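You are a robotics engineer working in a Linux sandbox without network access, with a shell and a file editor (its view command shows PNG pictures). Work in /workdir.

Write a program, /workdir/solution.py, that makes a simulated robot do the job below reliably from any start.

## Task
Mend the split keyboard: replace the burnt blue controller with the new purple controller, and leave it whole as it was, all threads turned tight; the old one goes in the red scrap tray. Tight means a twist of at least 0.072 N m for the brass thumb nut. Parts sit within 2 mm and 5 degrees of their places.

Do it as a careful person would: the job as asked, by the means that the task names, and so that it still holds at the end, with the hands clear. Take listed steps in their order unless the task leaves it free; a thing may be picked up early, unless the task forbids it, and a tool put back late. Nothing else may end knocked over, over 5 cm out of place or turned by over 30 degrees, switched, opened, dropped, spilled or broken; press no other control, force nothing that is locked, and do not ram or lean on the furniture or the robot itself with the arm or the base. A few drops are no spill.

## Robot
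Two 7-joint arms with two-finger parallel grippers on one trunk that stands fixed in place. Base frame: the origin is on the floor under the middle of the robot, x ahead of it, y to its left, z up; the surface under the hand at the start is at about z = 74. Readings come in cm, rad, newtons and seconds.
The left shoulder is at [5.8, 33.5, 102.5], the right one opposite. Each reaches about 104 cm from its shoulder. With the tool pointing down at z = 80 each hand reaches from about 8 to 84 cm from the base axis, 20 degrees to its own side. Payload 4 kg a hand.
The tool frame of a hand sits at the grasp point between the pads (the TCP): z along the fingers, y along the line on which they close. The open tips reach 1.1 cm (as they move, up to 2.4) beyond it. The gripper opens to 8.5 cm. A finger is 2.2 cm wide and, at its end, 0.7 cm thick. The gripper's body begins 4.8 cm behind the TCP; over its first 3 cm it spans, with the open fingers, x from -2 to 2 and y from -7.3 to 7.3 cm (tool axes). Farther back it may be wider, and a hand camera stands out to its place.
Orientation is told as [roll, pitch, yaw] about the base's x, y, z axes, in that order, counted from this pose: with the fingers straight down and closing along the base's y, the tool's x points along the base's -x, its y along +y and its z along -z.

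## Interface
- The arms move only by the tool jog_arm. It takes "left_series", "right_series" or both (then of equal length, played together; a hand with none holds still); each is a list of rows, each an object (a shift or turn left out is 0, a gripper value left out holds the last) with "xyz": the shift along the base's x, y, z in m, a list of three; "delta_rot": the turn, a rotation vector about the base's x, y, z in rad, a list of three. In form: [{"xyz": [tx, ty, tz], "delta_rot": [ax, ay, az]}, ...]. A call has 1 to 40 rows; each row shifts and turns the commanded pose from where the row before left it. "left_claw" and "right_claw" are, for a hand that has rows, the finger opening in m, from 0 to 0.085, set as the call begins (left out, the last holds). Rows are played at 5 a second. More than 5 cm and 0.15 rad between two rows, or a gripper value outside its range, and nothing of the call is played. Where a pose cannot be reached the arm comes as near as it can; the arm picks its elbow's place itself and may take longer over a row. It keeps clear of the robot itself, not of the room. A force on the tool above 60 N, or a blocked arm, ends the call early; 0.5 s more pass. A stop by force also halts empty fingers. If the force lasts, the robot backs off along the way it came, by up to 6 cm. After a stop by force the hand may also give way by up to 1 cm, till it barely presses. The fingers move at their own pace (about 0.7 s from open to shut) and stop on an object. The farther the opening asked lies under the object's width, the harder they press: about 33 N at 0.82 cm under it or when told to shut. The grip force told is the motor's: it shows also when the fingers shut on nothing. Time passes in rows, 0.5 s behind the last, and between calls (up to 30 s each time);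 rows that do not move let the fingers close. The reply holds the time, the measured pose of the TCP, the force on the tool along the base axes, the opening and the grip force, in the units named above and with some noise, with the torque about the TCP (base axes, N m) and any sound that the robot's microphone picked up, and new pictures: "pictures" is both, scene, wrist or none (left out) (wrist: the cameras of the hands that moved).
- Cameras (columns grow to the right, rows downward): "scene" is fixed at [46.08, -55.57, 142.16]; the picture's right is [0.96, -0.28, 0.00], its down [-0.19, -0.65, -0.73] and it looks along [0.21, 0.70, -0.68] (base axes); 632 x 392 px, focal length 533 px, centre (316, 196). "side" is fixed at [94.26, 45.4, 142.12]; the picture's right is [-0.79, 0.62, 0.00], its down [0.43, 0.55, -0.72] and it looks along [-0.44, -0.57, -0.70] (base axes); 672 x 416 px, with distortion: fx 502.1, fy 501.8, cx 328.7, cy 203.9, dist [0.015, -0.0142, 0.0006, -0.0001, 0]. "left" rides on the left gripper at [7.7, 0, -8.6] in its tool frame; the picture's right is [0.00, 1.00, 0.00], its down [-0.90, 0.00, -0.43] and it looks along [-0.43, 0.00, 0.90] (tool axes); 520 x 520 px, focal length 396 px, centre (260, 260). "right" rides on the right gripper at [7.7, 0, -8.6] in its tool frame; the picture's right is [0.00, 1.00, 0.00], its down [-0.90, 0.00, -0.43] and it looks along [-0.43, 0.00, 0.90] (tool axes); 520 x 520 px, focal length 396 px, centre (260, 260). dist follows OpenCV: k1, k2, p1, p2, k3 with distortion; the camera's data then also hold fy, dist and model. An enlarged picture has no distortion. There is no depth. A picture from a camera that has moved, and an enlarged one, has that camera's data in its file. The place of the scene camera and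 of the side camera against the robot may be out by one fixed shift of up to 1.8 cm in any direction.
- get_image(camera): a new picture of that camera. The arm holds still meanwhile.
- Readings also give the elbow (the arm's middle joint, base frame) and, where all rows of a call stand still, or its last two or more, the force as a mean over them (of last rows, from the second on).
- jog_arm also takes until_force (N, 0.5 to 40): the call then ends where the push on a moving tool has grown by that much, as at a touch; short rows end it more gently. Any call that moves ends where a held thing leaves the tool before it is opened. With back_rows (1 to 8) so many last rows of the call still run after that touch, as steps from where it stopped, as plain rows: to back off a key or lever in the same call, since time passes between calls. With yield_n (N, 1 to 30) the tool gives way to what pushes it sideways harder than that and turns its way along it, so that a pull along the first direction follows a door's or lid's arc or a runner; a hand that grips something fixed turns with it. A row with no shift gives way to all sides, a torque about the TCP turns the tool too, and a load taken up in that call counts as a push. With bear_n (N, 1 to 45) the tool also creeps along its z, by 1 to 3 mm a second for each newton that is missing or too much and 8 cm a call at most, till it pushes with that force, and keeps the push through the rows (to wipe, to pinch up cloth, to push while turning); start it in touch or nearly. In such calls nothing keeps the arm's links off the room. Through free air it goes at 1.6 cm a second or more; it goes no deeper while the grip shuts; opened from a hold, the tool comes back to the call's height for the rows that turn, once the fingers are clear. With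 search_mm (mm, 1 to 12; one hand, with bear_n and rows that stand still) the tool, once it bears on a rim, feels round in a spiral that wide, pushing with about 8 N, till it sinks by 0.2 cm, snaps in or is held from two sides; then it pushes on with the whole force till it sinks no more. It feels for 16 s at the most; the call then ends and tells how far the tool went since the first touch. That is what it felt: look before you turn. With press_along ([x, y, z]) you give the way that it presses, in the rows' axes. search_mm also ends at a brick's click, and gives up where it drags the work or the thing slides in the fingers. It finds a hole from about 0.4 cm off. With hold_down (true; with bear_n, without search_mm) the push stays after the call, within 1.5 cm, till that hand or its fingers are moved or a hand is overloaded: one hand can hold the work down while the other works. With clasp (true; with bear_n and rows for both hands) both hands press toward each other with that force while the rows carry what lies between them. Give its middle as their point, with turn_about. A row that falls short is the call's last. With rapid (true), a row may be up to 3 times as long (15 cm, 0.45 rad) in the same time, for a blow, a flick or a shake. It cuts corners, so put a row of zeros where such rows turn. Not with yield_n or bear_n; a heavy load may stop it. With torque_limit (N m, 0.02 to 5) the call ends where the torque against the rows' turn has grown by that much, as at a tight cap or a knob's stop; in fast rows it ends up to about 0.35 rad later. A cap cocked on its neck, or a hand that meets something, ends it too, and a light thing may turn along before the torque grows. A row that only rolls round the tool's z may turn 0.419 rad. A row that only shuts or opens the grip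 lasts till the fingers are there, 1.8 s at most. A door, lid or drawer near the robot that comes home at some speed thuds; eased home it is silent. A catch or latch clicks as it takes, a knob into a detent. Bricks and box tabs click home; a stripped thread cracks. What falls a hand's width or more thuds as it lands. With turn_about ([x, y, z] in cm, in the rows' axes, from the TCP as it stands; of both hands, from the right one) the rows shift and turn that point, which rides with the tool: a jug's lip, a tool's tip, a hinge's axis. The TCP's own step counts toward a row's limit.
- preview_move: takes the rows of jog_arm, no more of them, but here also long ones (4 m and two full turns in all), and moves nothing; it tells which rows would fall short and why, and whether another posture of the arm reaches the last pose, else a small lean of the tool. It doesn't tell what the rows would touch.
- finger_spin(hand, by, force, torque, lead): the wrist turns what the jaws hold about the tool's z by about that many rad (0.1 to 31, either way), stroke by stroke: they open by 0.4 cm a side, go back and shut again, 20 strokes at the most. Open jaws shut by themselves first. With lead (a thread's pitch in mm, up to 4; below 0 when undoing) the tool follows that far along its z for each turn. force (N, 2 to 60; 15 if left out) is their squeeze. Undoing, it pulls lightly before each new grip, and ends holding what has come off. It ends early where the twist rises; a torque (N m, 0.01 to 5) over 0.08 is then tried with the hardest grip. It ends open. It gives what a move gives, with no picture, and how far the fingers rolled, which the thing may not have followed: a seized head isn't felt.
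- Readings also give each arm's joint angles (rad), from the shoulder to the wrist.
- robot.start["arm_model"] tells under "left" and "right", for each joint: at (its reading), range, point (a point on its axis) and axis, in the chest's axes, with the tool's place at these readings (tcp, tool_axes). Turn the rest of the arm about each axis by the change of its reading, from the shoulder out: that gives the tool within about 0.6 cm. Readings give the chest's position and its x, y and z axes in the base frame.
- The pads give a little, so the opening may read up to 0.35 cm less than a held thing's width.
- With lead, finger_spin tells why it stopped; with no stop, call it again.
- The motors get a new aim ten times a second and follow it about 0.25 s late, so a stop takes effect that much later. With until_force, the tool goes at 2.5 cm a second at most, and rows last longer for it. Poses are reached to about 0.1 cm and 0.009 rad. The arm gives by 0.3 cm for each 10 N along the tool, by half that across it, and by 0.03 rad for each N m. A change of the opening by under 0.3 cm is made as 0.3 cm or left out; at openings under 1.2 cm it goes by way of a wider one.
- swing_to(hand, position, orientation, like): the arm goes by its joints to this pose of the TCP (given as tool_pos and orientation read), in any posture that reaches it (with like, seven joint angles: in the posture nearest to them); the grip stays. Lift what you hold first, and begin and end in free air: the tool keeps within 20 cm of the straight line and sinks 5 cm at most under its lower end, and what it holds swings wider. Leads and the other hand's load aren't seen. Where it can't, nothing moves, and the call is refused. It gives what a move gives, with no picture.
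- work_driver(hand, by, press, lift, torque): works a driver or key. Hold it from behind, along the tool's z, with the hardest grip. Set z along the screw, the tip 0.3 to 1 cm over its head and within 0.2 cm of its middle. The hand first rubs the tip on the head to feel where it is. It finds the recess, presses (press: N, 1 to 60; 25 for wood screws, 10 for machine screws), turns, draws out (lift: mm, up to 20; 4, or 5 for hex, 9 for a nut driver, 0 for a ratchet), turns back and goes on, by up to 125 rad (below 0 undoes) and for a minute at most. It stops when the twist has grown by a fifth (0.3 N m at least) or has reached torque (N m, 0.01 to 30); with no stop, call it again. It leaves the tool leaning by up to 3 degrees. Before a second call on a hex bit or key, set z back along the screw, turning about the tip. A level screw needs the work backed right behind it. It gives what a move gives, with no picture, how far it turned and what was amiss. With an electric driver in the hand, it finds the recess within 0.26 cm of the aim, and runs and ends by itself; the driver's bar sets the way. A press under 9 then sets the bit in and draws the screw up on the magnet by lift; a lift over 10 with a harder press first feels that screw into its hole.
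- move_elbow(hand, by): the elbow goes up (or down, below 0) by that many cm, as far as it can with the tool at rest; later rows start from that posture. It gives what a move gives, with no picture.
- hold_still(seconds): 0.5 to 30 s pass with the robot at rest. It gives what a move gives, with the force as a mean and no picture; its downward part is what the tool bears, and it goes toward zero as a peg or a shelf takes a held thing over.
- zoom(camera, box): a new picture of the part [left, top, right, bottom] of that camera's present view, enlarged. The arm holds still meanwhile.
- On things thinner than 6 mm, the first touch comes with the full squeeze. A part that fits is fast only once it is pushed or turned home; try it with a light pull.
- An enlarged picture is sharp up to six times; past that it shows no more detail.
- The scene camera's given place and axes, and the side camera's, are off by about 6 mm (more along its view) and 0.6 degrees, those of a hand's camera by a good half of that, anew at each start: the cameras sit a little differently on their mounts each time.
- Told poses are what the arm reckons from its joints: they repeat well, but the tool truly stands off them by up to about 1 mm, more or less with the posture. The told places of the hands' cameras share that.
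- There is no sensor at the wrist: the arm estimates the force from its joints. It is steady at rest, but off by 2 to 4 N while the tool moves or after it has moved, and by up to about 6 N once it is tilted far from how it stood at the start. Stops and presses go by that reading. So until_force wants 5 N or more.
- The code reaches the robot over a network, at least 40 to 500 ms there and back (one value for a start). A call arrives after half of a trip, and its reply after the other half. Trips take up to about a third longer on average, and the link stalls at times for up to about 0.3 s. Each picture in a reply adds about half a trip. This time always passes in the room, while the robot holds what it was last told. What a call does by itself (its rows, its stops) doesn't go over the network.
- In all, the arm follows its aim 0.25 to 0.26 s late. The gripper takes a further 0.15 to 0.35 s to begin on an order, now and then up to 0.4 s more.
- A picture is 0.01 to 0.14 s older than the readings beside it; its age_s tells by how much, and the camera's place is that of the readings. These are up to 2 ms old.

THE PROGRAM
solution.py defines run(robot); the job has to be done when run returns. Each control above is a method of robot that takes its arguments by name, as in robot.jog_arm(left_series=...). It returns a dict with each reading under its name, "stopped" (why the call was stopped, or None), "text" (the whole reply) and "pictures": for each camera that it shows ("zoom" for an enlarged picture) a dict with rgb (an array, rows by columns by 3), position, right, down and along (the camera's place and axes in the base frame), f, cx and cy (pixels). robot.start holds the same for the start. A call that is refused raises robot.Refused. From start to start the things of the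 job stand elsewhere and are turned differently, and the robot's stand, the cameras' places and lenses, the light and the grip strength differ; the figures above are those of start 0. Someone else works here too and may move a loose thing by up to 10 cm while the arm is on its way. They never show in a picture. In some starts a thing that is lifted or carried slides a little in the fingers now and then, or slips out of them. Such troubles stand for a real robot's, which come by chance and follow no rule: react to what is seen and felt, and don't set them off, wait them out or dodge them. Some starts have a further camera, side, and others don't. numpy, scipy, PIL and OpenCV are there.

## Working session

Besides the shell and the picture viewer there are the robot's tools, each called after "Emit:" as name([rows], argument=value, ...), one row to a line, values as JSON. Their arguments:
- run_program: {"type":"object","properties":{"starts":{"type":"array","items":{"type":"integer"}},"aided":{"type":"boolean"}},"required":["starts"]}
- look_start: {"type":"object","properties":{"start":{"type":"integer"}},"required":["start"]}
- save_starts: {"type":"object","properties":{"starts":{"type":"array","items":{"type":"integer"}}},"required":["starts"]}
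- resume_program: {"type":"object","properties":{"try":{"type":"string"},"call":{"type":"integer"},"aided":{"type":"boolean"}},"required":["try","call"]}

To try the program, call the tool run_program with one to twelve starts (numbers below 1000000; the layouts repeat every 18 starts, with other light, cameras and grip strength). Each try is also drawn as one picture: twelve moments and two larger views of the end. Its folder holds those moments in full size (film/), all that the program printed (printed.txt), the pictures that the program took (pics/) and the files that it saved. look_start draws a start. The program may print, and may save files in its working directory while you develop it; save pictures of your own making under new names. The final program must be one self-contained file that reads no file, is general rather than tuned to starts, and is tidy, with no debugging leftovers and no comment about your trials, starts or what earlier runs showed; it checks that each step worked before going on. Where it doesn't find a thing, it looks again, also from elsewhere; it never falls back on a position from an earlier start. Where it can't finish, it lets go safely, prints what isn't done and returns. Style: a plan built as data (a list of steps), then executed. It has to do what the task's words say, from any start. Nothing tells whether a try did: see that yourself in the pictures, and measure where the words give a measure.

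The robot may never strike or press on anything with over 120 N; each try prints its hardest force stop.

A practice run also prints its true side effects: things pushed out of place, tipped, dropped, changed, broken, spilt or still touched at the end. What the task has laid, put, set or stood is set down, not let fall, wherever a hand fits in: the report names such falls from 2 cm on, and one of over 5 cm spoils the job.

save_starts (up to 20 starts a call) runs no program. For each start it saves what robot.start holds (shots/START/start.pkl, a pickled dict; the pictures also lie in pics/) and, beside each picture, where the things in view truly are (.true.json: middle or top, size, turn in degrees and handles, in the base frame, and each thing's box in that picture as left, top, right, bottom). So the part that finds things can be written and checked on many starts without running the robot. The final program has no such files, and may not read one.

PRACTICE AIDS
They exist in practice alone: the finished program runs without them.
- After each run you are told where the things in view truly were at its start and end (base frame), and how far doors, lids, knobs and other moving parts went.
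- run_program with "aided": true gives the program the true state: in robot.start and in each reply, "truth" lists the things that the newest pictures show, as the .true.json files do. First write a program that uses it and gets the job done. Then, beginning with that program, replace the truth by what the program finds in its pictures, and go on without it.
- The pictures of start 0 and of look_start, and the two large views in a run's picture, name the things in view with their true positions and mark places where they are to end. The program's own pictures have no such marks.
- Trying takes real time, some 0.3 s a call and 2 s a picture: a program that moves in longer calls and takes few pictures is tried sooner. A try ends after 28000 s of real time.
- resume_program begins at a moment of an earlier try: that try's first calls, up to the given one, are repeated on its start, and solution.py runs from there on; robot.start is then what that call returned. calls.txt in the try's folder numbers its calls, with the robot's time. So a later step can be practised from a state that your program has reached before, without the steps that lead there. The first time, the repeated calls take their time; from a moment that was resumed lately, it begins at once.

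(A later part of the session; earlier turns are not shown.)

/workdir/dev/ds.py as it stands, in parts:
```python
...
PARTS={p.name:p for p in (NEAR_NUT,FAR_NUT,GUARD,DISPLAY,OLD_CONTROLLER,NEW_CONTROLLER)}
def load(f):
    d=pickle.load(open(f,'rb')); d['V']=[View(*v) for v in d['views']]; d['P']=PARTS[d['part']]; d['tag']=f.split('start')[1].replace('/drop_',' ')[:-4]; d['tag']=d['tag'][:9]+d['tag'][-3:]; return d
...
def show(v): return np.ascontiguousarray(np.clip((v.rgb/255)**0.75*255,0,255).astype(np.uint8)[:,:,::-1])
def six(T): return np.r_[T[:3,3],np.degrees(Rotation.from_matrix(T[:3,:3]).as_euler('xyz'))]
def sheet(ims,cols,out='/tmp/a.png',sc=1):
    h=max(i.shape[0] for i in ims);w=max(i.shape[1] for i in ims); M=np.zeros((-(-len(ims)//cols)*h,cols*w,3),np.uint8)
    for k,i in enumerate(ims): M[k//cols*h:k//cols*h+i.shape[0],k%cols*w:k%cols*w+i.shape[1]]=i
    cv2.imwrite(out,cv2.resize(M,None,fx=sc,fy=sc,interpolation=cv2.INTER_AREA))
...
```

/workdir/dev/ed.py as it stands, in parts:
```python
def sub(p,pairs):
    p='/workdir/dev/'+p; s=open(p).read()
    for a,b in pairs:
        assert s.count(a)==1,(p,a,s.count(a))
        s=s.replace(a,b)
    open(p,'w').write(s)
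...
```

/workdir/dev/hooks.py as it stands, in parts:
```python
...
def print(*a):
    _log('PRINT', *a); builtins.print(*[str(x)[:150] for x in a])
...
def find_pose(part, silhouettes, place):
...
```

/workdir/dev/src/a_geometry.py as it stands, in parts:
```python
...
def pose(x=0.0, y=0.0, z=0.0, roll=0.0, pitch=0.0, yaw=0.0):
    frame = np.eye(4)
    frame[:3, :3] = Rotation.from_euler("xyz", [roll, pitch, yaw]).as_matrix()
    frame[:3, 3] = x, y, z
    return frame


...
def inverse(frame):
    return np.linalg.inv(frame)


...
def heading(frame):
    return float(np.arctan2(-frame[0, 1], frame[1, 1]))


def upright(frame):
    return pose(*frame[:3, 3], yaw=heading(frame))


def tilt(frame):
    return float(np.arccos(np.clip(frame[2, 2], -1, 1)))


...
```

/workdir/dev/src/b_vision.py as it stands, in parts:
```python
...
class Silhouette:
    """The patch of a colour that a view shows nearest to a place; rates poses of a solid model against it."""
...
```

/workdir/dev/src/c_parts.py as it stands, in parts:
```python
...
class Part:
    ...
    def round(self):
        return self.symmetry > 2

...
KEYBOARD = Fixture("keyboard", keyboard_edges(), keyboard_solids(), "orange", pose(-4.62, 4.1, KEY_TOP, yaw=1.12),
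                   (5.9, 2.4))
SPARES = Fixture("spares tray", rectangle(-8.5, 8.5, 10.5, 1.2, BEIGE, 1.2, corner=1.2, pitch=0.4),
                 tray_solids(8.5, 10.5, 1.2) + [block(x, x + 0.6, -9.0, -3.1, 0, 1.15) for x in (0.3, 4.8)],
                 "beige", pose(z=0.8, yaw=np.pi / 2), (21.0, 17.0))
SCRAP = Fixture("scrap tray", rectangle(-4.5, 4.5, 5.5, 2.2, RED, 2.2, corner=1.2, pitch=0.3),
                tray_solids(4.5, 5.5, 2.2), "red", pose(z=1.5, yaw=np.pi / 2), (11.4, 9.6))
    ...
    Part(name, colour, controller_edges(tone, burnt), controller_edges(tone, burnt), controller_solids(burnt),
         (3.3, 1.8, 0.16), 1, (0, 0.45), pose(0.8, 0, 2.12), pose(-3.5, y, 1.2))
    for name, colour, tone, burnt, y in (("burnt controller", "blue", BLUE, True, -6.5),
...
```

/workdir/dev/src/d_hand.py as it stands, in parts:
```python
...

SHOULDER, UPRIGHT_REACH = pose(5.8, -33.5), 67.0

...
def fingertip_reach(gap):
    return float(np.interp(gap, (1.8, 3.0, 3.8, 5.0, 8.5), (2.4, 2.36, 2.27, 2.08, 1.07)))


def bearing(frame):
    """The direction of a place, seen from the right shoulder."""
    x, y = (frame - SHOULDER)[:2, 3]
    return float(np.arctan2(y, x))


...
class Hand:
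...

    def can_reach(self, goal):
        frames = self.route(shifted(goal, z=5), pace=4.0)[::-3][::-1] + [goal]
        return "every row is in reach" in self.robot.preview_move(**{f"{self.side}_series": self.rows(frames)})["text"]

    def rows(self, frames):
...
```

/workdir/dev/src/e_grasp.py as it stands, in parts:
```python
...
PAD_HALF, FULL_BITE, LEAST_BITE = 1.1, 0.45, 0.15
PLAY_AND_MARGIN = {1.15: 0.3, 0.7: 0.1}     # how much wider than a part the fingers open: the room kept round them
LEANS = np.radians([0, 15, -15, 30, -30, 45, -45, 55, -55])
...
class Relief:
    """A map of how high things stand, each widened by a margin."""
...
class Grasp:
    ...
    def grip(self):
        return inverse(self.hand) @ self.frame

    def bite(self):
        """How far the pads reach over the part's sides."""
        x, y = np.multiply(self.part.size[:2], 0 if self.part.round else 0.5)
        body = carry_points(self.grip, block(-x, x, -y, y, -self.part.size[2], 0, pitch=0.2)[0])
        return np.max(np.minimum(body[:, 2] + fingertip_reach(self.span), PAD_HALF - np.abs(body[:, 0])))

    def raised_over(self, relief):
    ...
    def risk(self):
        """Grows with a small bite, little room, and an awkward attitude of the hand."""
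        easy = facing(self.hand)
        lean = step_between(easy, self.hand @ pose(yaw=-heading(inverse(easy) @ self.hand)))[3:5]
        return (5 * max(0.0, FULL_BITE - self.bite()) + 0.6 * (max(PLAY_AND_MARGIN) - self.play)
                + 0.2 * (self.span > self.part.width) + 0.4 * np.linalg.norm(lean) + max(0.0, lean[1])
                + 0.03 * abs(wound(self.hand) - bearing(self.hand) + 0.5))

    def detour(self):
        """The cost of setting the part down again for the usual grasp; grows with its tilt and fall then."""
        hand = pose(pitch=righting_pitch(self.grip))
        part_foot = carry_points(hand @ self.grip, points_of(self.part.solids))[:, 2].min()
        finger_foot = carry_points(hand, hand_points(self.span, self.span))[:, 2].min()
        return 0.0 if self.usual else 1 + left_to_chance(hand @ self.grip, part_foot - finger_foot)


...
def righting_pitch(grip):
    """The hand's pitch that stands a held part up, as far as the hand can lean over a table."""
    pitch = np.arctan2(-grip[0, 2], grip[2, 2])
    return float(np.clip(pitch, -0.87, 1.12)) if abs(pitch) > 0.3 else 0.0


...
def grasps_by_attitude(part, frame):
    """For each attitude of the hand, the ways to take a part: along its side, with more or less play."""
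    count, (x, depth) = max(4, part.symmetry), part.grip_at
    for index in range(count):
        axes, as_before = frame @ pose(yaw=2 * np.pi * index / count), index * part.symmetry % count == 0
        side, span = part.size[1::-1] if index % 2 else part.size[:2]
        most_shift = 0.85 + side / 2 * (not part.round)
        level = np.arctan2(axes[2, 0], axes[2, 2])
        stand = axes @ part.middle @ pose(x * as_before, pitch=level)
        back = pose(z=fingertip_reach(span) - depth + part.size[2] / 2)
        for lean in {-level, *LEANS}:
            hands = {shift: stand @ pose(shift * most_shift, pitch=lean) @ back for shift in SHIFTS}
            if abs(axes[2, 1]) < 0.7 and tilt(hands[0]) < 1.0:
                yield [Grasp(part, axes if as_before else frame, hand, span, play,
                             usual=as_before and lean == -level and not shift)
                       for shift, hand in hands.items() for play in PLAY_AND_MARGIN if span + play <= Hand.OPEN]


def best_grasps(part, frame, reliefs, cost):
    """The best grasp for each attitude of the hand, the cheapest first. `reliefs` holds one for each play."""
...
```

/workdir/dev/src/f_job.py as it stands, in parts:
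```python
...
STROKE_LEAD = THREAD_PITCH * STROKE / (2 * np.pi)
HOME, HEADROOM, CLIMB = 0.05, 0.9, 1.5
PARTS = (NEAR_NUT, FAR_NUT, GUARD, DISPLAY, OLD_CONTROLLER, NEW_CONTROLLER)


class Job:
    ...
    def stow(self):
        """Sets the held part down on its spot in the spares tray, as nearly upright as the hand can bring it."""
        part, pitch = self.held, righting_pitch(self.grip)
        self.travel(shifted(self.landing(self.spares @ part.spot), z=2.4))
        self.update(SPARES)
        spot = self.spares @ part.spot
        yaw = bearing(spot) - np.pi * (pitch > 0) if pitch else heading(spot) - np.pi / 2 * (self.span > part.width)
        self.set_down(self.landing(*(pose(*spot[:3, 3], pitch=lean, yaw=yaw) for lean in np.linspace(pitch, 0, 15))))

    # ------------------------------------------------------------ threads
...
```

```bash
cd /workdir && ls runs | tail -22; cat dev/ds.py; for r in runs/029_*5* runs/029_*7*; do echo $r; ls $r | grep -E "drop_" ; grep -nE "POSE|can't get|FAILED" $r/log.txt | tail -12 | cut -c1-200; done
```

```text
024_start33
024_start34
024_start35
024_start36
024_start37
024_start38
024_start39
024_start40
024_start41
024_start42
024_start43
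025_start35
026_start35
027_start35
028_start0
028_start1
029_start2
029_start3
029_start4
029_start5
029_start6
029_start7
import json,glob,sys,os,pickle,time
for _f in sorted(glob.glob('/workdir/dev/src/[a-c]_*.py')): exec(open(_f).read())
np.set_printoptions(precision=2,suppress=True,linewidth=170)
PARTS={p.name:p for p in (NEAR_NUT,FAR_NUT,GUARD,DISPLAY,OLD_CONTROLLER,NEW_CONTROLLER)}
def load(f):
    d=pickle.load(open(f,'rb')); d['V']=[View(*v) for v in d['views']]; d['P']=PARTS[d['part']]; d['tag']=f.split('start')[1].replace('/drop_',' ')[:-4]; d['tag']=d['tag'][:9]+d['tag'][-3:]; return d
def cases(pat='*',runs='023'): return [load(f) for f in sorted(glob.glob('/workdir/runs/%s_*/drop_%s.pkl'%(runs,pat)))]
def show(v): return np.ascontiguousarray(np.clip((v.rgb/255)**0.75*255,0,255).astype(np.uint8)[:,:,::-1])
def six(T): return np.r_[T[:3,3],np.degrees(Rotation.from_matrix(T[:3,:3]).as_euler('xyz'))]
def sheet(ims,cols,out='/tmp/a.png',sc=1):
    h=max(i.shape[0] for i in ims);w=max(i.shape[1] for i in ims); M=np.zeros((-(-len(ims)//cols)*h,cols*w,3),np.uint8)
    for k,i in enumerate(ims): M[k//cols*h:k//cols*h+i.shape[0],k%cols*w:k%cols*w+i.shape[1]]=i
    cv2.imwrite(out,cv2.resize(M,None,fx=sc,fy=sc,interpolation=cv2.INTER_AREA))
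def label(im,t): cv2.putText(im,t,(3,16),0,0.55,(0,0,0),3); cv2.putText(im,t,(3,16),0,0.55,(0,255,255),1); return im
from PIL import Image
def runviews(run):
    """Views of a run, by call number (pictures are matched in order)."""
    vs=pickle.load(open('/workdir/runs/%s/views.pkl'%run,'rb')); out={}
    js=[(f,json.load(open(f))) for f in sorted(glob.glob('/workdir/runs/%s/pics/*.json'%run)) if 'true' not in f]
    for v in vs:
        for f,j in js:
            if 'position' in j and np.allclose(j['position'],v['told'][:3,3],atol=0.011) and abs(j['f']-v['f'])<0.5 and abs(j['cx']-v['cx'])<0.5:
                out[v['call']]=lambda f=f,j=j,v=v: View(dict(j,rgb=np.array(Image.open(f[:-5]+'.png').convert('RGB'))),v['hand'],v['mount'],v['gains']); break
    return out
def state(run,call):
    f=[f for f in sorted(glob.glob('/workdir/runs/%s/state*.pkl'%run)) if int(f[-8:-4])>=call][0]; return pickle.load(open(f,'rb'))
def grid(v,F,hx,hy,cell,cx=0,cy=0):
    im=v.from_above(v.rgb,F@pose(cx,cy),hx,hy,cell); im=np.ascontiguousarray(np.clip((im/255)**.75*255,0,255).astype(np.uint8)[:,:,::-1])
    for x in range(int(cx-hx),int(cx+hx)+1):
        r=int((x-cx)/cell+len(im)//2); cv2.putText(im,str(x),(2,r+4),0,.35,(0,0,255),1)
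        for y in range(int(cy-hy),int(cy+hy)+1):
            c=int((y-cy)/cell+im.shape[1]//2); cv2.circle(im,(c,r),1,(255,0,255),-1)
    for y in range(int(cy-hy),int(cy+hy)+1):
        c=int((y-cy)/cell+im.shape[1]//2); cv2.putText(im,str(y),(c-5,12),0,.35,(0,0,255),1)
    return im
runs/029_start5
drop_burnt_controller_090.pkl
drop_burnt_controller_091.pkl
drop_burnt_controller_093.pkl
drop_guard_048.pkl
drop_guard_049.pkl
drop_guard_052.pkl
drop_guard_055.pkl
drop_guard_058.pkl
drop_guard_063.pkl
drop_guard_067.pkl
drop_guard_071.pkl
drop_guard_075.pkl
drop_guard_079.pkl
drop_new_controller_102.pkl
drop_new_controller_103.pkl
drop_new_controller_104.pkl
drop_new_controller_105.pkl
drop_new_controller_106.pkl
drop_new_controller_107.pkl
440:1274.2 #488 PRINT plug in the new controller: the fingers can't get at the new controller
444:1303.9 #499    POSE 103 new controller true [64.3, -8.7, 74.4] tilt 173 err (array([-0.06,  0.06,  0.05]), 172, -179)
448:1303.9 #499 PRINT plug in the new controller: the fingers can't get at the new controller
452:1333.1 #510    POSE 104 new controller true [64.3, -8.7, 74.4] tilt 173 err (array([-0.06,  0.08,  0.06]), 174, -180)
456:1333.1 #510 PRINT plug in the new controller: the fingers can't get at the new controller
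460:1362.2 #521    POSE 105 new controller true [64.3, -8.7, 74.4] tilt 173 err (array([-0.04,  0.06,  0.12]), 173, -179)
464:1362.2 #521 PRINT plug in the new controller: the fingers can't get at the new controller
468:1391.5 #532    POSE 106 new controller true [64.3, -8.7, 74.4] tilt 173 err (array([-0.06,  0.04,  0.12]), 172, -179)
472:1391.5 #532 PRINT plug in the new controller: the fingers can't get at the new controller
476:1421.3 #543    POSE 107 new controller true [64.3, -8.7, 74.4] tilt 173 err (array([-0.06,  0.04,  0.09]), 173, 0)
480:1421.3 #543 PRINT plug in the new controller: the fingers can't get at the new controller
483:1428.3 #546 STEP FAILED plug in the new controller
runs/029_start7
drop_burnt_controller_065.pkl
drop_burnt_controller_066.pkl
drop_burnt_controller_067.pkl
drop_burnt_controller_068.pkl
drop_burnt_controller_069.pkl
drop_burnt_controller_070.pkl
drop_burnt_controller_071.pkl
drop_burnt_controller_072.pkl
drop_burnt_controller_073.pkl
drop_burnt_controller_074.pkl
drop_burnt_controller_075.pkl
drop_burnt_controller_076.pkl
drop_display_046.pkl
drop_new_controller_085.pkl
drop_new_controller_086.pkl
drop_new_controller_087.pkl
drop_new_controller_088.pkl
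drop_new_controller_089.pkl
drop_new_controller_090.pkl
332:1053.9 #412 PRINT plug in the new controller: the fingers can't get at the new controller
336:1082.2 #423    POSE 86 new controller true [64.2, 1.2, 74.4] tilt 173 err (array([-0.02, -0.  ,  0.05]), 170, 180)
340:1082.2 #423 PRINT plug in the new controller: the fingers can't get at the new controller
344:1110.0 #434    POSE 87 new controller true [64.2, 1.2, 74.4] tilt 173 err (array([-0.03,  0.01,  0.1 ]), 171, 1)
348:1110.0 #434 PRINT plug in the new controller: the fingers can't get at the new controller
352:1137.9 #445    POSE 88 new controller true [64.2, 1.2, 74.4] tilt 173 err (array([-0.03, -0.  ,  0.12]), 172, -1)
356:1137.9 #445 PRINT plug in the new controller: the fingers can't get at the new controller
360:1166.9 #456    POSE 89 new controller true [64.2, 1.2, 74.4] tilt 173 err (array([-0.03,  0.01,  0.09]), 170, 180)
364:1166.9 #456 PRINT plug in the new controller: the fingers can't get at the new controller
368:1195.4 #467    POSE 90 new controller true [64.2, 1.2, 74.4] tilt 173 err (array([-0.03, -0.01,  0.08]), 172, 0)
372:1195.4 #467 PRINT plug in the new controller: the fingers can't get at the new controller
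375:1202.2 #470 STEP FAILED plug in the new controller
```

```bash
cd /workdir && cat > dev/t3.py <<'E'
exec(open('/workdir/dev/ds.py').read())
for _f in sorted(glob.glob('/workdir/dev/src/[de]_*.py')): exec(open(_f).read())
import re
from multiprocessing import Pool
pat=sys.argv[1] if len(sys.argv)>1 else '*'; runs=sys.argv[2] if len(sys.argv)>2 else '02[89]'
files=sorted(glob.glob('/workdir/runs/%s_*/drop_%s.pkl'%(runs,pat)))
FX={f.name:f for f in (KEYBOARD,SPARES,SCRAP)}
def scene(f):
    d=load(f); run=f.split('/')[-2]; n=int(f[-7:-4])
    call=int(re.search(r'#(\d+) +POSE %d '%n,open('/workdir/runs/%s/log.txt'%run).read()).group(1))
    fs=sorted(glob.glob('/workdir/runs/%s/state*.pkl'%run)); s=pickle.load(open([x for x in fs if int(x[-8:-4])<=call][-1],'rb'))
    places={FX[k]:v for k,v in s['fixtures'].items()}
    for p in PARTS.values():
        if p is not d['P']: places[p]=places[SPARES]@s['loose'][p.name] if p.name in s['loose'] else places[KEYBOARD]@p.seat
    return d,places
def one(f):
    d,places=scene(f); t=d['truth']; P=d['P']; cache='/tmp/pose_'+f.split('/')[-2]+os.path.basename(f)
    if os.path.exists(cache): F=pickle.load(open(cache,'rb'))
    else:
        S=[s for s in (Silhouette(v,P.colour,d['place']) for v in d['V'][-3:]) if s.outline is not None]
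        F=find_pose(P,S,d['place']) if len(S)>1 else None
        pickle.dump(F,open(cache,'wb'))
    if F is None: return d['tag']+' none'
    R={play:Relief(places,d['table'],m) for play,m in PLAY_AND_MARGIN.items()}; t1=time.time()
    G=best_grasps(P,F,R,lambda g:g.risk()+g.detour())
    if not G: return d['tag']+' NO GRASP z %.2f tilt %d'%(F[2,3]-d['table'],t['tilt'])
    g=G[0]; p=righting_pitch(g.grip)
    return '%s t%3d/%3d n%3d hand %s span %.1f play %.1f %s bite %.2f risk %.2f det %.2f pitch %d resid %d %.1fs'%(d['tag'].ljust(12),t['tilt'],np.degrees(tilt(F)),len(G),six(g.hand)[3:].round(0),g.span,g.play,'U' if g.usual else '-',g.bite(),g.risk(),g.detour(),np.degrees(p),np.degrees(tilt(pose(pitch=p)@g.grip)),time.time()-t1)
if __name__=='__main__':
    with Pool(2) as p: print('\n'.join(p.map(one,files)))
E
nproc; time python dev/t3.py
python - <<'E'
exec(open('/workdir/dev/ds.py').read())
ims=[]
for f in ('029_start5/drop_new_controller_103','029_start7/drop_new_controller_086','029_start5/drop_guard_055'):
    d=load('/workdir/runs/%s.pkl'%f); ims+=[cv2.resize(show(v),(400,400)) for v in d['V']]
sheet(ims,3)
E
```

```text
2
0 burnt_c068 NO GRASP z 0.18 tilt 173
0 burnt_c069 NO GRASP z 0.16 tilt 173
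0 burnt_c070 t173/175 n  6 hand [  4.   0. -54.] span 3.3 play 0.7 - bite 0.16 risk 1.98 det 5.71 pitch 64 resid 115 0.2s
0 burnt_c071 NO GRASP z 0.14 tilt 173
0 burnt_c072 NO GRASP z 0.18 tilt 173
0 burnt_c073 t173/174 n  2 hand [-1.  0. 37.] span 1.8 play 0.7 - bite 0.16 risk 1.74 det 6.63 pitch -49 resid 124 0.2s
0 burnt_c077 t173/171 n 18 hand [ -0. -30. 177.] span 1.8 play 1.1 - bite 0.35 risk 1.31 det 2.05 pitch 64 resid 77 0.4s
0 burnt_c079 t173/174 n 18 hand [ -0. -45.  45.] span 1.8 play 1.1 - bite 0.25 risk 1.24 det 2.23 pitch 64 resid 76 0.4s
0 display049 t180/179 n 30 hand [ -0. -30.  14.] span 1.4 play 0.7 - bite 0.25 risk 1.47 det 2.20 pitch 64 resid 85 0.2s
0 display056 t  4/  0 n 18 hand [0. 0. 2.] span 1.4 play 1.1 - bite 0.52 risk 0.01 det 1.00 pitch 0 resid 0 0.2s
0 display099 t180/178 n 36 hand [ -0. -55.   7.] span 1.4 play 1.1 - bite 0.27 risk 1.27 det 1.74 pitch 64 resid 59 0.5s
0 display106 t 65/ 67 n 18 hand [ -1.   0. -76.] span 3.8 play 1.1 - bite 0.43 risk 0.37 det 1.00 pitch -49 resid 17 0.2s
0 far_thu035 t 90/ 92 n 51 hand [ 0.  0. 40.] span 1.6 play 1.1 - bite 0.54 risk 0.03 det 1.20 pitch 64 resid 28 0.8s
1 burnt_c066 t151/149 n 18 hand [   0.    0. -176.] span 1.8 play 1.1 - bite 0.47 risk 0.16 det 2.20 pitch 64 resid 85 0.2s
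1 burnt_c067 t151/151 n 18 hand [   0.   -0. -176.] span 1.8 play 1.1 - bite 0.54 risk 0.18 det 2.22 pitch 64 resid 87 0.2s
1 burnt_c069 t173/173 n 18 hand [   2.  -30. -143.] span 1.8 play 1.1 - bite 0.34 risk 1.63 det 2.09 pitch 64 resid 79 0.2s
1 display089 t180/174 n 29 hand [  8. -55. -32.] span 1.4 play 1.1 - bite 0.16 risk 1.86 det 1.74 pitch 64 resid 57 0.2s
1 far_thu124 t  0/  0 n206 hand [ 0.  0. -9.] span 1.6 play 1.1 U bite 0.95 risk 0.14 det 0.00 pitch 0 resid 0 2.4s
1 far_thu127 t 90/ 90 n 52 hand [ 1.  0. 15.] span 1.6 play 1.1 - bite 0.55 risk 0.07 det 1.16 pitch 64 resid 26 0.7s
1 near_th039 t  0/  0 n203 hand [  0.   0. -21.] span 1.6 play 1.1 U bite 0.95 risk 0.14 det 0.00 pitch 0 resid 0 2.6s
1 near_th042 t 90/ 93 n 36 hand [-7.  0. 10.] span 1.6 play 1.1 - bite 0.43 risk 0.27 det 1.21 pitch 64 resid 29 0.9s
3 display068 t 12/ 11 n 31 hand [  1.  30. -96.] span 3.8 play 1.1 - bite 0.45 risk 0.45 det 1.00 pitch 40 resid 0 0.2s
3 far_thu044 t180/180 n155 hand [ -0. -45.  14.] span 1.6 play 1.1 - bite 0.51 risk 0.32 det 2.55 pitch 64 resid 70 1.4s
3 far_thu047 t180/180 n165 hand [ -0. -45. -14.] span 1.6 play 1.1 - bite 0.52 risk 0.32 det 2.55 pitch 64 resid 70 1.4s
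3 far_thu050 t 90/ 89 n 35 hand [  -5.    0. -168.] span 1.6 play 1.1 - bite 0.53 risk 0.12 det 1.14 pitch 64 resid 25 0.5s
3 guard_1125 t 17/ 16 n 20 hand [  0.  -0. -96.] span 7.8 play 0.7 - bite 0.90 risk 0.51 det 1.00 pitch 0 resid 16 0.2s
3 near_th034 t 90/ 91 n 45 hand [ -0. -15.  99.] span 1.6 play 1.1 - bite 0.45 risk 0.23 det 1.01 pitch 64 resid 12 0.5s
4 burnt_c066 t173/167 n 12 hand [-10. -30. 117.] span 1.8 play 0.7 - bite 0.17 risk 2.07 det 2.03 pitch 64 resid 76 0.1s
4 guard_0046 t 18/ 13 n 19 hand [  0.   0. -85.] span 7.8 play 0.7 - bite 0.58 risk 0.51 det 1.00 pitch 0 resid 13 0.1s
4 near_th116 t180/180 n201 hand [ -0. -45.  -8.] span 1.6 play 1.1 - bite 0.44 risk 0.35 det 2.42 pitch 64 resid 70 2.1s
4 near_th119 t 90/ 90 n 54 hand [  3.   0. 179.] span 1.6 play 1.1 - bite 0.54 risk 0.12 det 1.16 pitch 64 resid 26 0.6s
4 new_con075 t173/172 n 17 hand [   1.  -30. -161.] span 1.8 play 1.1 - bite 0.35 risk 1.32 det 2.07 pitch 64 resid 78 0.2s
5 burnt_c090 t173/174 n 36 hand [  9. -55. -48.] span 3.3 play 0.7 - bite 0.37 risk 1.28 det 1.76 pitch 64 resid 59 0.2s
5 burnt_c091 t173/172 n 34 hand [ 13. -54. -51.] span 3.3 play 0.7 - bite 0.39 risk 1.17 det 1.76 pitch 64 resid 59 0.2s
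5 burnt_c093 t173/174 n 20 hand [ -4. -55.  49.] span 1.8 play 1.1 - bite 0.24 risk 1.39 det 2.50 pitch 64 resid 65 0.2s
5 guard_0048 NO GRASP z -0.11 tilt 180
5 guard_0049 t180/177 n  6 hand [-1.  0. 81.] span 7.8 play 0.7 - bite 0.24 risk 1.65 det 5.68 pitch 64 resid 113 0.1s
5 guard_0052 t168/166 n 17 hand [  2. -15. 179.] span 7.8 play 0.7 - bite 0.37 risk 1.29 det 2.22 pitch 64 resid 87 0.1s
5 guard_0055 t 90/ 82 n 18 hand [ 1.  0. -2.] span 7.8 play 0.7 - bite 0.55 risk 0.49 det 1.02 pitch 64 resid 18 0.1s
5 guard_0058 t168/166 n  6 hand [  1. -45.  -6.] span 7.8 play 0.7 - bite 0.17 risk 2.20 det 1.70 pitch 64 resid 57 0.1s
5 guard_0063 t 14/  8 n 10 hand [ -9.   1. -96.] span 3.8 play 0.7 - bite 0.21 risk 1.71 det 1.00 pitch 0 resid 0 0.1s
5 guard_0067 NO GRASP z 0.96 tilt 14
5 guard_0071 NO GRASP z 0.99 tilt 14
5 guard_0075 NO GRASP z 0.98 tilt 14
5 guard_0079 NO GRASP z 0.95 tilt 14
5 new_con102 NO GRASP z 0.25 tilt 173
5 new_con103 NO GRASP z 0.18 tilt 173
5 new_con104 NO GRASP z 0.19 tilt 173
5 new_con105 NO GRASP z 0.25 tilt 173
5 new_con106 NO GRASP z 0.25 tilt 173
5 new_con107 NO GRASP z 0.22 tilt 173
6 display065 t 72/ 75 n 18 hand [ -0.   0. -96.] span 3.8 play 1.1 - bite 0.70 risk 0.24 det 1.03 pitch 64 resid 11 0.2s
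6 display101 t 65/ 72 n 18 hand [ -1.   0. -97.] span 3.8 play 1.1 - bite 0.68 risk 0.26 det 1.04 pitch 64 resid 7 0.2s
6 display112 t180/177 n 36 hand [ -4. -55. -66.] span 1.4 play 1.1 - bite 0.26 risk 1.34 det 1.74 pitch 64 resid 59 0.3s
6 guard_1140 t  4/  0 n 36 hand [ 0.  0. -2.] span 3.8 play 1.1 - bite 0.47 risk 0.01 det 1.10 pitch 0 resid 0 0.3s
7 burnt_c065 NO GRASP z 1.53 tilt 173
7 burnt_c066 NO GRASP z 1.49 tilt 173
7 burnt_c067 NO GRASP z 1.47 tilt 173
7 burnt_c068 NO GRASP z 1.45 tilt 173
7 burnt_c069 NO GRASP z 1.49 tilt 173
7 burnt_c070 NO GRASP z 1.53 tilt 173
7 burnt_c071 NO GRASP z 1.52 tilt 173
7 burnt_c072 NO GRASP z 1.45 tilt 173
7 burnt_c073 NO GRASP z 1.47 tilt 173
7 burnt_c074 NO GRASP z 1.49 tilt 173
7 burnt_c075 NO GRASP z 1.55 tilt 173
7 burnt_c076 NO GRASP z 1.55 tilt 173
7 display046 t180/176 n 24 hand [ -5. -45. -52.] span 1.4 play 1.1 - bite 0.18 risk 1.67 det 1.90 pitch 64 resid 68 0.2s
7 new_con085 NO GRASP z 0.28 tilt 173
7 new_con086 NO GRASP z 0.23 tilt 173
7 new_con087 NO GRASP z 0.28 tilt 173
7 new_con088 NO GRASP z 0.30 tilt 173
7 new_con089 NO GRASP z 0.27 tilt 173
7 new_con090 NO GRASP z 0.26 tilt 173
real	1m23.063s
user	2m37.655s
sys	0m0.654s
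```

View /tmp/a.png

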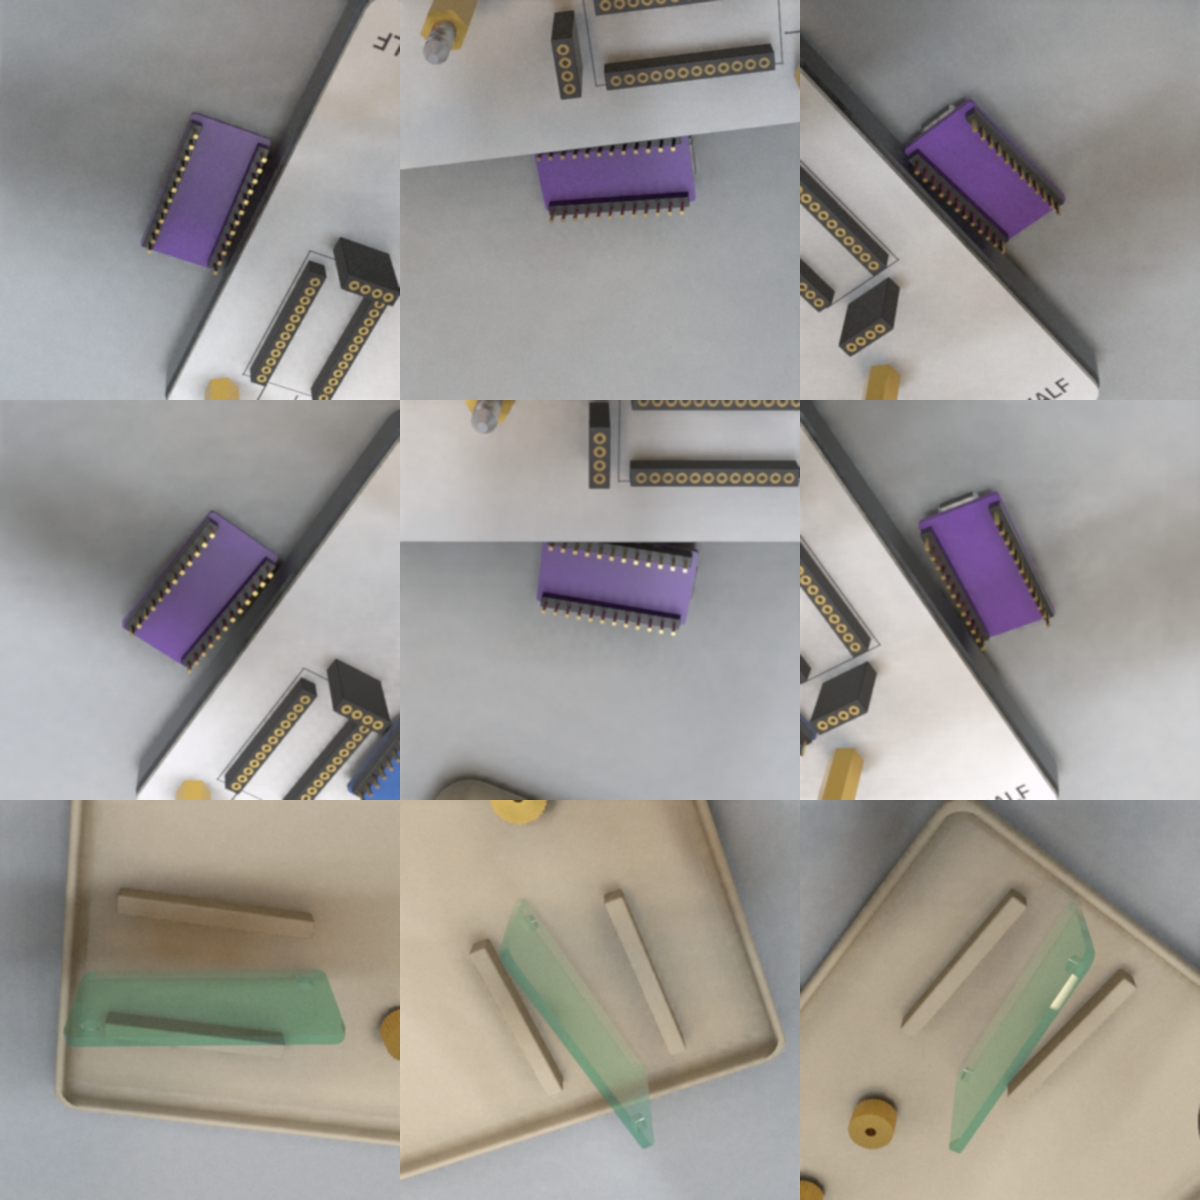

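```bash
cd /workdir && python - <<'E'
import pickle,glob,numpy as np
np.set_printoptions(precision=2,suppress=True)
s=pickle.load(open(sorted(glob.glob('shots/*/start.pkl'))[0],'rb'))
m=s['arm_model']['right']
print(m if not isinstance(m,dict) else {k:v for k,v in m.items() if k!='joints'})
for j in (m['joints'] if 'joints' in m else []): print(j)
print([ (np.round(pickle.load(open(f,'rb'))['chest position'],1).tolist()) for f in sorted(glob.glob('shots/*/start.pkl'))][:18])
E
cat dev/ed.py dev/mkresume.py
```

```text
{'at': [-0.45152, 0.46757, -0.94911, 1.55858, 0.38781, 1.31685, 2.59548], 'range': [[-3.05433, 3.05433], [-2.19911, 2.19911], [-3.05433, 3.05433], [0.03491, 2.53073], [-3.05433, 3.05433], [-2.04204, 2.04204], [-3.05433, 3.05433]], 'point': [[6.0, -33.0, -12.84], [5.77, -33.48, 0.0], [14.02, -38.19, 18.78], [22.3, -41.8, 37.79], [39.29, -30.79, 32.78], [48.04, -25.46, 30.12], [48.02, -25.44, 13.37]], 'axis': [[0.0, 0.0, 1.0], [0.4363, 0.8998, 0.0], [-0.4056, 0.1966, -0.8927], [-0.3989, 0.8406, 0.3664], [-0.8273, -0.5022, 0.2516], [-0.5189, 0.8549, 0.0004], [0.0006, -0.0001, 1.0]], 'slides': [False, False, False, False, False, False, False], 'tcp': [48.02, -25.44, -0.83], 'tool_axes': [[-1.0, 0.0006, 0.0006], [0.0006, 1.0, 0.0001], [-0.0006, 0.0001, -1.0]]}
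[[-0.0, -0.0, 102.5], [0.0, 0.0, 102.5], [0.0, 0.0, 102.5], [0.0, -0.0, 102.5], [0.0, -0.0, 102.5], [-0.0, 0.0, 102.5], [0.0, 0.0, 102.5], [0.0, -0.0, 102.5], [0.0, -0.0, 102.5], [0.0, 0.0, 102.5], [0.0, 0.0, 102.5], [-0.0, -0.0, 102.5], [-0.0, -0.0, 102.5], [0.0, 0.0, 102.5], [-0.0, 0.0, 102.5], [-0.0, -0.0, 102.5], [0.0, 0.0, 102.5], [-0.0, 0.0, 102.5]]
def sub(p,pairs):
    p='/workdir/dev/'+p; s=open(p).read()
    for a,b in pairs:
        assert s.count(a)==1,(p,a,s.count(a))
        s=s.replace(a,b)
    open(p,'w').write(s)
def cut(p,start,end,new):
    p='/workdir/dev/'+p; s=open(p).read(); i=s.index(start); k=s.index(end,i) if end else len(s)
    open(p,'w').write(s[:i]+new+s[k:])
R='src/e_grasp.py'
G,V,P,H,J='src/a_geometry.py','src/b_vision.py','src/c_parts.py','src/d_hand.py','src/f_job.py'
import sys,base64,pickle
# mkresume.py runfolder call [body.py] -> /tmp/r.py : restores the job state; body defines go(job) or PLAN is run from label
run,call=sys.argv[1],int(sys.argv[2])
b=base64.b64encode(open(f'/workdir/runs/{run}/state{call:04d}.pkl','rb').read()).decode()
label=[l.split('== ')[1].strip() for l in open(f'/workdir/runs/{run}/log.txt') if f' #{call} == ' in l][-1]
open('/tmp/r.py','w').write(f'''
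import base64
_ST=pickle.loads(base64.b64decode("{b}")); _LABEL={label!r}
def _restore(robot):
    st=_ST; P={{p.name:p for p in (NEAR_NUT,FAR_NUT,GUARD,DISPLAY,OLD_CONTROLLER,NEW_CONTROLLER)}}; F={{f.name:f for f in (KEYBOARD,SPARES,SCRAP)}}
    r=robot.r.hold_still(seconds=0.5); r=dict(r); r['pictures']={{'right':robot.r.get_image(camera='right')['pictures']['right']}}; robot.start=r
    j=Job(robot); j.table=st['table']; j.fixtures={{F[k]:v for k,v in st['fixtures'].items()}}
    if st['letters']: j.keys=KeyTracker.__new__(KeyTracker); j.keys.letters=st['letters']
    j.loose={{P[k]:v for k,v in st['loose'].items()}}; j.span=st['span']; j.first_rise={{P[k]:v for k,v in st.get('first',{{}}).items()}}; j.held=st['held'] and P[st['held']]; j.grip=st['grip']
    j.hand.wrist_zero=st['zero']; j.hand.anchor(); j.camera.told_mount=st['on_tool']; j.camera.offset=st['offset']; j.camera.mount=st['mount']; j.camera.gains=st['gains']
    _S['calls']={call}+2
    return j
def run(robot):
    global Job,PLAN
    robot=_Robot(robot)
    try:
        j=_restore(robot)
        if 'go' in globals(): return go(j)
        PLAN[:]=PLAN[[s[0] for s in PLAN].index(_LABEL):]
        Job=lambda robot:j
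        _run(robot)
    except Exception: _log(traceback.format_exc()); builtins.print(traceback.format_exc()[-700:])
''')
print(label)
```

```bash
cd /workdir && python - <<'E'
exec(open('dev/ed.py').read())
sub(P,[("(3.3, 1.8, 0.16), 1,","(3.3, 1.8, 0.41), 1,")])
sub(H,[("SHOULDER, UPRIGHT_REACH = pose(5.8, -33.5), 67.0","SHOULDER, WRIST = pose(5.8, -33.5, 102.5), pose(z=31.0)\nUPRIGHT_REACH, LEAST_WRIST_REACH = 67.0, 30.0"),
("""    def can_reach(self, goal):
""","""    def can_reach(self, goal):
        if np.linalg.norm((goal @ WRIST - SHOULDER)[:3, 3]) < LEAST_WRIST_REACH:
            return False
""")])
sub(R,[('''        """How far the pads reach over the part's sides."""''','''        """How far the pads reach over the part, on the side where that is less."""'''),
("""        return np.max(np.minimum(body[:, 2] + fingertip_reach(self.span), PAD_HALF - np.abs(body[:, 0])))
""","""        depths = np.minimum(body[:, 2] + fingertip_reach(self.span), PAD_HALF - np.abs(body[:, 0]))
        return min(depths[outward > outward.max() - 0.15].max() for outward in (body[:, 1], -body[:, 1]))
"""),
("""        stand = axes @ part.middle @ pose(x * as_before, pitch=level)
""","""        square = axes @ part.middle @ pose(x * as_before, pitch=level)
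        stands = [square] + [upright(square)] * (0.05 < tilt(square) < 0.35)
"""),
("for lean in {-level, *LEANS}:","for stand, lean in itertools.product(stands, {-level, *LEANS}):"),
("usual=as_before and lean == -level and not shift)","usual=as_before and stand is square and lean == -level and not shift)"),
("""+ 0.2 * (self.span > self.part.width) + 0.4""","""+ 0.2 * (self.span > self.part.width) + askew + 0.4"""),
("""        return (5 * max(0.0, FULL_BITE""","""        askew = abs(np.sin(2 * np.arcsin(np.clip(self.grip[1, 2], -1, 1)))) / 2
        return (5 * max(0.0, FULL_BITE"""),
])
sub(J,[("bearing(spot) - np.pi * (pitch > 0) if pitch else heading(spot) - np.pi / 2 * (self.span > part.width)",
"heading(spot) - np.pi / 2 * (self.span > part.width)\n        if pitch:\n            yaw = bearing(spot) + SWERVE - np.pi * (pitch > 0)"),
("HOME, HEADROOM, CLIMB = 0.05, 0.9, 1.5\n","HOME, HEADROOM, CLIMB = 0.05, 0.9, 1.5\nSWERVE = 0.6    # a leaning hand points this far to the side, so that the elbow need not fold up\n")])
sub(R,[("askew = abs(np.sin(2 * np.arcsin(np.clip(self.grip[1, 2], -1, 1)))) / 2","askew = abs(self.grip[1, 2])")])
E
rm -f /tmp/pose_*contr*; time python dev/t3.py | grep -E "burnt|new_c|guard|display"
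```

```text
0 burnt_c068 t173/172 n 43 hand [  0. -30. 127.] span 3.3 play 1.1 - bite 0.31 risk 1.44 det 2.27 pitch 64 resid 82 0.7s
0 burnt_c069 t173/171 n 22 hand [  0. -30. 126.] span 3.3 play 1.1 - bite 0.22 risk 1.92 det 2.34 pitch 64 resid 86 0.5s
0 burnt_c070 t173/174 n 37 hand [  0. -30. 127.] span 3.3 play 1.1 - bite 0.34 risk 1.27 det 2.31 pitch 64 resid 85 0.6s
0 burnt_c071 t173/171 n 30 hand [  0. -30. 126.] span 3.3 play 1.1 - bite 0.25 risk 1.75 det 2.29 pitch 64 resid 84 0.5s
0 burnt_c072 t173/173 n 37 hand [  0. -30. 127.] span 3.3 play 1.1 - bite 0.33 risk 1.35 det 2.29 pitch 64 resid 83 0.6s
0 burnt_c073 t173/172 n 35 hand [  0. -30. 126.] span 3.3 play 1.1 - bite 0.26 risk 1.68 det 2.31 pitch 64 resid 84 0.5s
0 burnt_c077 t173/171 n 18 hand [  1. -55.  -2.] span 1.8 play 1.1 - bite 0.42 risk 0.55 det 2.15 pitch 64 resid 69 0.5s
0 burnt_c079 t173/177 n 24 hand [  0. -30.  45.] span 1.8 play 1.1 - bite 0.39 risk 0.46 det 2.25 pitch 64 resid 88 0.3s
0 display049 t180/179 n 30 hand [ -0. -30.  14.] span 1.4 play 0.7 - bite 0.25 risk 1.47 det 2.20 pitch 64 resid 85 0.3s
0 display056 t  4/  0 n 18 hand [0. 0. 2.] span 1.4 play 1.1 - bite 0.52 risk 0.01 det 1.00 pitch 0 resid 0 0.4s
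0 display099 t180/178 n 36 hand [ -0. -55.   7.] span 1.4 play 1.1 - bite 0.27 risk 1.27 det 1.74 pitch 64 resid 59 0.6s
0 display106 t 65/ 67 n 18 hand [ -1.   0. -76.] span 3.8 play 1.1 - bite 0.43 risk 0.37 det 1.00 pitch -49 resid 17 0.2s
1 burnt_c066 t151/150 n 18 hand [   1.    0. -176.] span 1.8 play 1.1 - bite 0.56 risk 0.16 det 2.21 pitch 64 resid 86 0.4s
1 burnt_c067 t151/151 n 18 hand [  -1.    0. -175.] span 1.8 play 1.1 - bite 0.55 risk 0.14 det 2.22 pitch 64 resid 87 0.4s
1 burnt_c069 t173/173 n 47 hand [  2. -45.  36.] span 1.8 play 1.1 - bite 0.43 risk 0.39 det 2.55 pitch 64 resid 76 0.6s
1 display089 t180/174 n 58 hand [ -0. -55. -25.] span 1.4 play 1.1 - bite 0.22 risk 1.63 det 1.71 pitch 64 resid 57 0.7s
3 display068 t 12/ 11 n 31 hand [  1.  30. -96.] span 3.8 play 1.1 - bite 0.45 risk 0.45 det 1.00 pitch 40 resid 0 0.5s
3 guard_1125 t 17/ 16 n 28 hand [  0.  -0. -96.] span 7.8 play 0.7 - bite 0.90 risk 0.51 det 1.00 pitch 0 resid 16 0.5s
4 burnt_c066 t173/167 n 52 hand [-12. -44. 121.] span 1.8 play 1.1 - bite 0.32 risk 1.07 det 1.77 pitch 64 resid 61 0.4s
4 guard_0046 t 18/ 13 n 35 hand [  0.   0. -85.] span 7.8 play 0.7 - bite 0.58 risk 0.51 det 1.00 pitch 0 resid 13 0.3s
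4 new_con075 t173/172 n 50 hand [   2.   55. -159.] span 1.8 play 1.1 - bite 0.43 risk 0.59 det 2.20 pitch -49 resid 82 0.7s
5 burnt_c090 t173/173 n 54 hand [ 12. -54. -51.] span 3.3 play 1.1 - bite 0.45 risk 0.63 det 1.99 pitch 64 resid 60 0.7s
5 burnt_c091 t173/172 n 54 hand [ 13. -54. -51.] span 3.3 play 1.1 - bite 0.45 risk 0.63 det 1.98 pitch 64 resid 60 0.5s
5 burnt_c093 t173/172 n 49 hand [ -1. -45.  44.] span 1.8 play 1.1 - bite 0.46 risk 0.24 det 2.56 pitch 64 resid 78 0.6s
5 guard_0048 NO GRASP z -0.11 tilt 180
5 guard_0049 t180/177 n  6 hand [-1.  0. 81.] span 7.8 play 0.7 - bite 0.24 risk 1.65 det 5.68 pitch 64 resid 113 0.2s
5 guard_0052 t168/166 n 17 hand [  2. -15. 179.] span 7.8 play 0.7 - bite 0.37 risk 1.29 det 2.22 pitch 64 resid 87 0.3s
5 guard_0055 t 90/ 82 n 18 hand [ 1.  0. -2.] span 7.8 play 0.7 - bite 0.55 risk 0.49 det 1.02 pitch 64 resid 18 0.1s
5 guard_0058 t168/166 n 13 hand [  1. -45.  -6.] span 7.8 play 0.7 - bite 0.17 risk 2.20 det 1.70 pitch 64 resid 57 0.3s
5 guard_0063 t 14/  8 n 22 hand [ -9.   1. -96.] span 3.8 play 0.7 - bite 0.21 risk 1.71 det 1.00 pitch 0 resid 0 0.2s
5 guard_0067 t 14/  9 n  8 hand [   0.    0. -100.] span 3.8 play 0.7 - bite 0.25 risk 1.47 det 1.00 pitch 0 resid 9 0.2s
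5 guard_0071 t 14/  9 n  7 hand [   0.    0. -100.] span 3.8 play 0.7 - bite 0.25 risk 1.47 det 1.00 pitch 0 resid 9 0.2s
5 guard_0075 t 14/  9 n  8 hand [   0.    0. -100.] span 3.8 play 0.7 - bite 0.25 risk 1.47 det 1.00 pitch 0 resid 9 0.2s
5 guard_0079 t 14/  9 n  4 hand [   0.    0. -101.] span 3.8 play 0.7 - bite 0.25 risk 1.49 det 1.00 pitch 0 resid 9 0.2s
5 new_con102 t173/171 n 20 hand [ -0.  55. -89.] span 3.3 play 1.1 - bite 0.28 risk 1.63 det 2.09 pitch -49 resid 73 0.2s
5 new_con103 t173/171 n 20 hand [  0.  55. -90.] span 3.3 play 1.1 - bite 0.26 risk 1.71 det 2.13 pitch -49 resid 75 0.5s
5 new_con104 t173/172 n 22 hand [ -0.  55. -89.] span 3.3 play 1.1 - bite 0.28 risk 1.63 det 2.15 pitch -49 resid 76 0.5s
5 new_con105 t173/173 n 24 hand [  0.  55. -89.] span 3.3 play 1.1 - bite 0.31 risk 1.44 det 2.13 pitch -49 resid 75 0.3s
5 new_con106 t173/173 n 24 hand [  0.  55. -89.] span 3.3 play 1.1 - bite 0.30 risk 1.50 det 2.13 pitch -49 resid 75 0.3s
5 new_con107 t173/174 n 26 hand [  0.  55. -89.] span 3.3 play 1.1 - bite 0.34 risk 1.27 det 2.15 pitch -49 resid 76 0.4s
6 display065 t 72/ 75 n 18 hand [ -0.   0. -96.] span 3.8 play 1.1 - bite 0.70 risk 0.24 det 1.03 pitch 64 resid 11 0.2s
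6 display101 t 65/ 72 n 18 hand [ -1.   0. -97.] span 3.8 play 1.1 - bite 0.68 risk 0.26 det 1.04 pitch 64 resid 7 0.2s
6 display112 t180/177 n 36 hand [ -4. -55. -66.] span 1.4 play 1.1 - bite 0.26 risk 1.34 det 1.74 pitch 64 resid 59 0.4s
6 guard_1140 t  4/  0 n 36 hand [ 0.  0. -2.] span 3.8 play 1.1 - bite 0.47 risk 0.01 det 1.10 pitch 0 resid 0 0.5s
7 burnt_c065 t173/171 n  2 hand [  12.  -54. -101.] span 3.3 play 0.7 - bite 0.16 risk 3.09 det 1.82 pitch 64 resid 56 0.4s
7 burnt_c066 NO GRASP z 1.50 tilt 173
7 burnt_c067 t173/170 n  2 hand [  15.  -54. -104.] span 3.3 play 0.7 - bite 0.16 risk 3.04 det 1.83 pitch 64 resid 56 0.4s
7 burnt_c068 NO GRASP z 1.49 tilt 173
7 burnt_c069 t173/171 n  2 hand [  13.  -54. -102.] span 3.3 play 0.7 - bite 0.17 risk 3.00 det 1.84 pitch 64 resid 57 0.3s
7 burnt_c070 NO GRASP z 1.51 tilt 173
7 burnt_c071 NO GRASP z 1.51 tilt 173
7 burnt_c072 t173/172 n  2 hand [  7.  15. -88.] span 3.3 play 0.7 - bite 0.20 risk 1.85 det 6.42 pitch -49 resid 118 0.4s
7 burnt_c073 t173/170 n  2 hand [  15.  -54. -104.] span 3.3 play 0.7 - bite 0.18 risk 2.97 det 1.83 pitch 64 resid 56 0.4s
7 burnt_c074 NO GRASP z 1.51 tilt 173
7 burnt_c075 NO GRASP z 1.47 tilt 173
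7 burnt_c076 NO GRASP z 1.48 tilt 173
7 display046 t180/176 n 39 hand [  0. -45. -56.] span 1.4 play 1.1 - bite 0.23 risk 1.49 det 1.90 pitch 64 resid 69 0.4s
7 new_con085 t173/172 n 20 hand [  0.  55. -96.] span 3.3 play 1.1 - bite 0.29 risk 1.59 det 2.12 pitch -49 resid 75 0.3s
7 new_con086 t173/171 n 20 hand [  0.  55. -97.] span 3.3 play 1.1 - bite 0.28 risk 1.61 det 2.08 pitch -49 resid 73 0.3s
7 new_con087 t173/173 n 24 hand [  0.  55. -97.] span 3.3 play 1.1 - bite 0.31 risk 1.45 det 2.18 pitch -49 resid 78 0.3s
7 new_con088 t173/173 n 26 hand [  0.  55. -96.] span 3.3 play 1.1 - bite 0.33 risk 1.33 det 2.13 pitch -49 resid 75 0.4s
7 new_con089 t173/171 n 20 hand [  0.  55. -97.] span 3.3 play 1.1 - bite 0.30 risk 1.54 det 2.12 pitch -49 resid 75 0.4s
7 new_con090 t173/171 n 24 hand [  0.  55. -97.] span 3.3 play 1.1 - bite 0.30 risk 1.50 det 2.09 pitch -49 resid 73 0.5s
real	1m16.684s
user	2m26.456s
sys	0m0.710s
```

```bash
cd /workdir && python - <<'E'
import sys; sys.argv=['x']; __name__='m'
exec(open('/workdir/dev/t3.py').read())
f='/workdir/runs/029_start7/drop_burnt_controller_066.pkl'
d,places=scene(f); F=pickle.load(open('/tmp/pose_029_start7'+os.path.basename(f),'rb'))
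print(six(inverse(places[KEYBOARD])@F))
sheet([cv2.resize(show(v),(400,400)) for v in d['V']],3)
E
```

```text
[  -0.63    2.3     1.5  -176.49  -10.98   -1.55]
```

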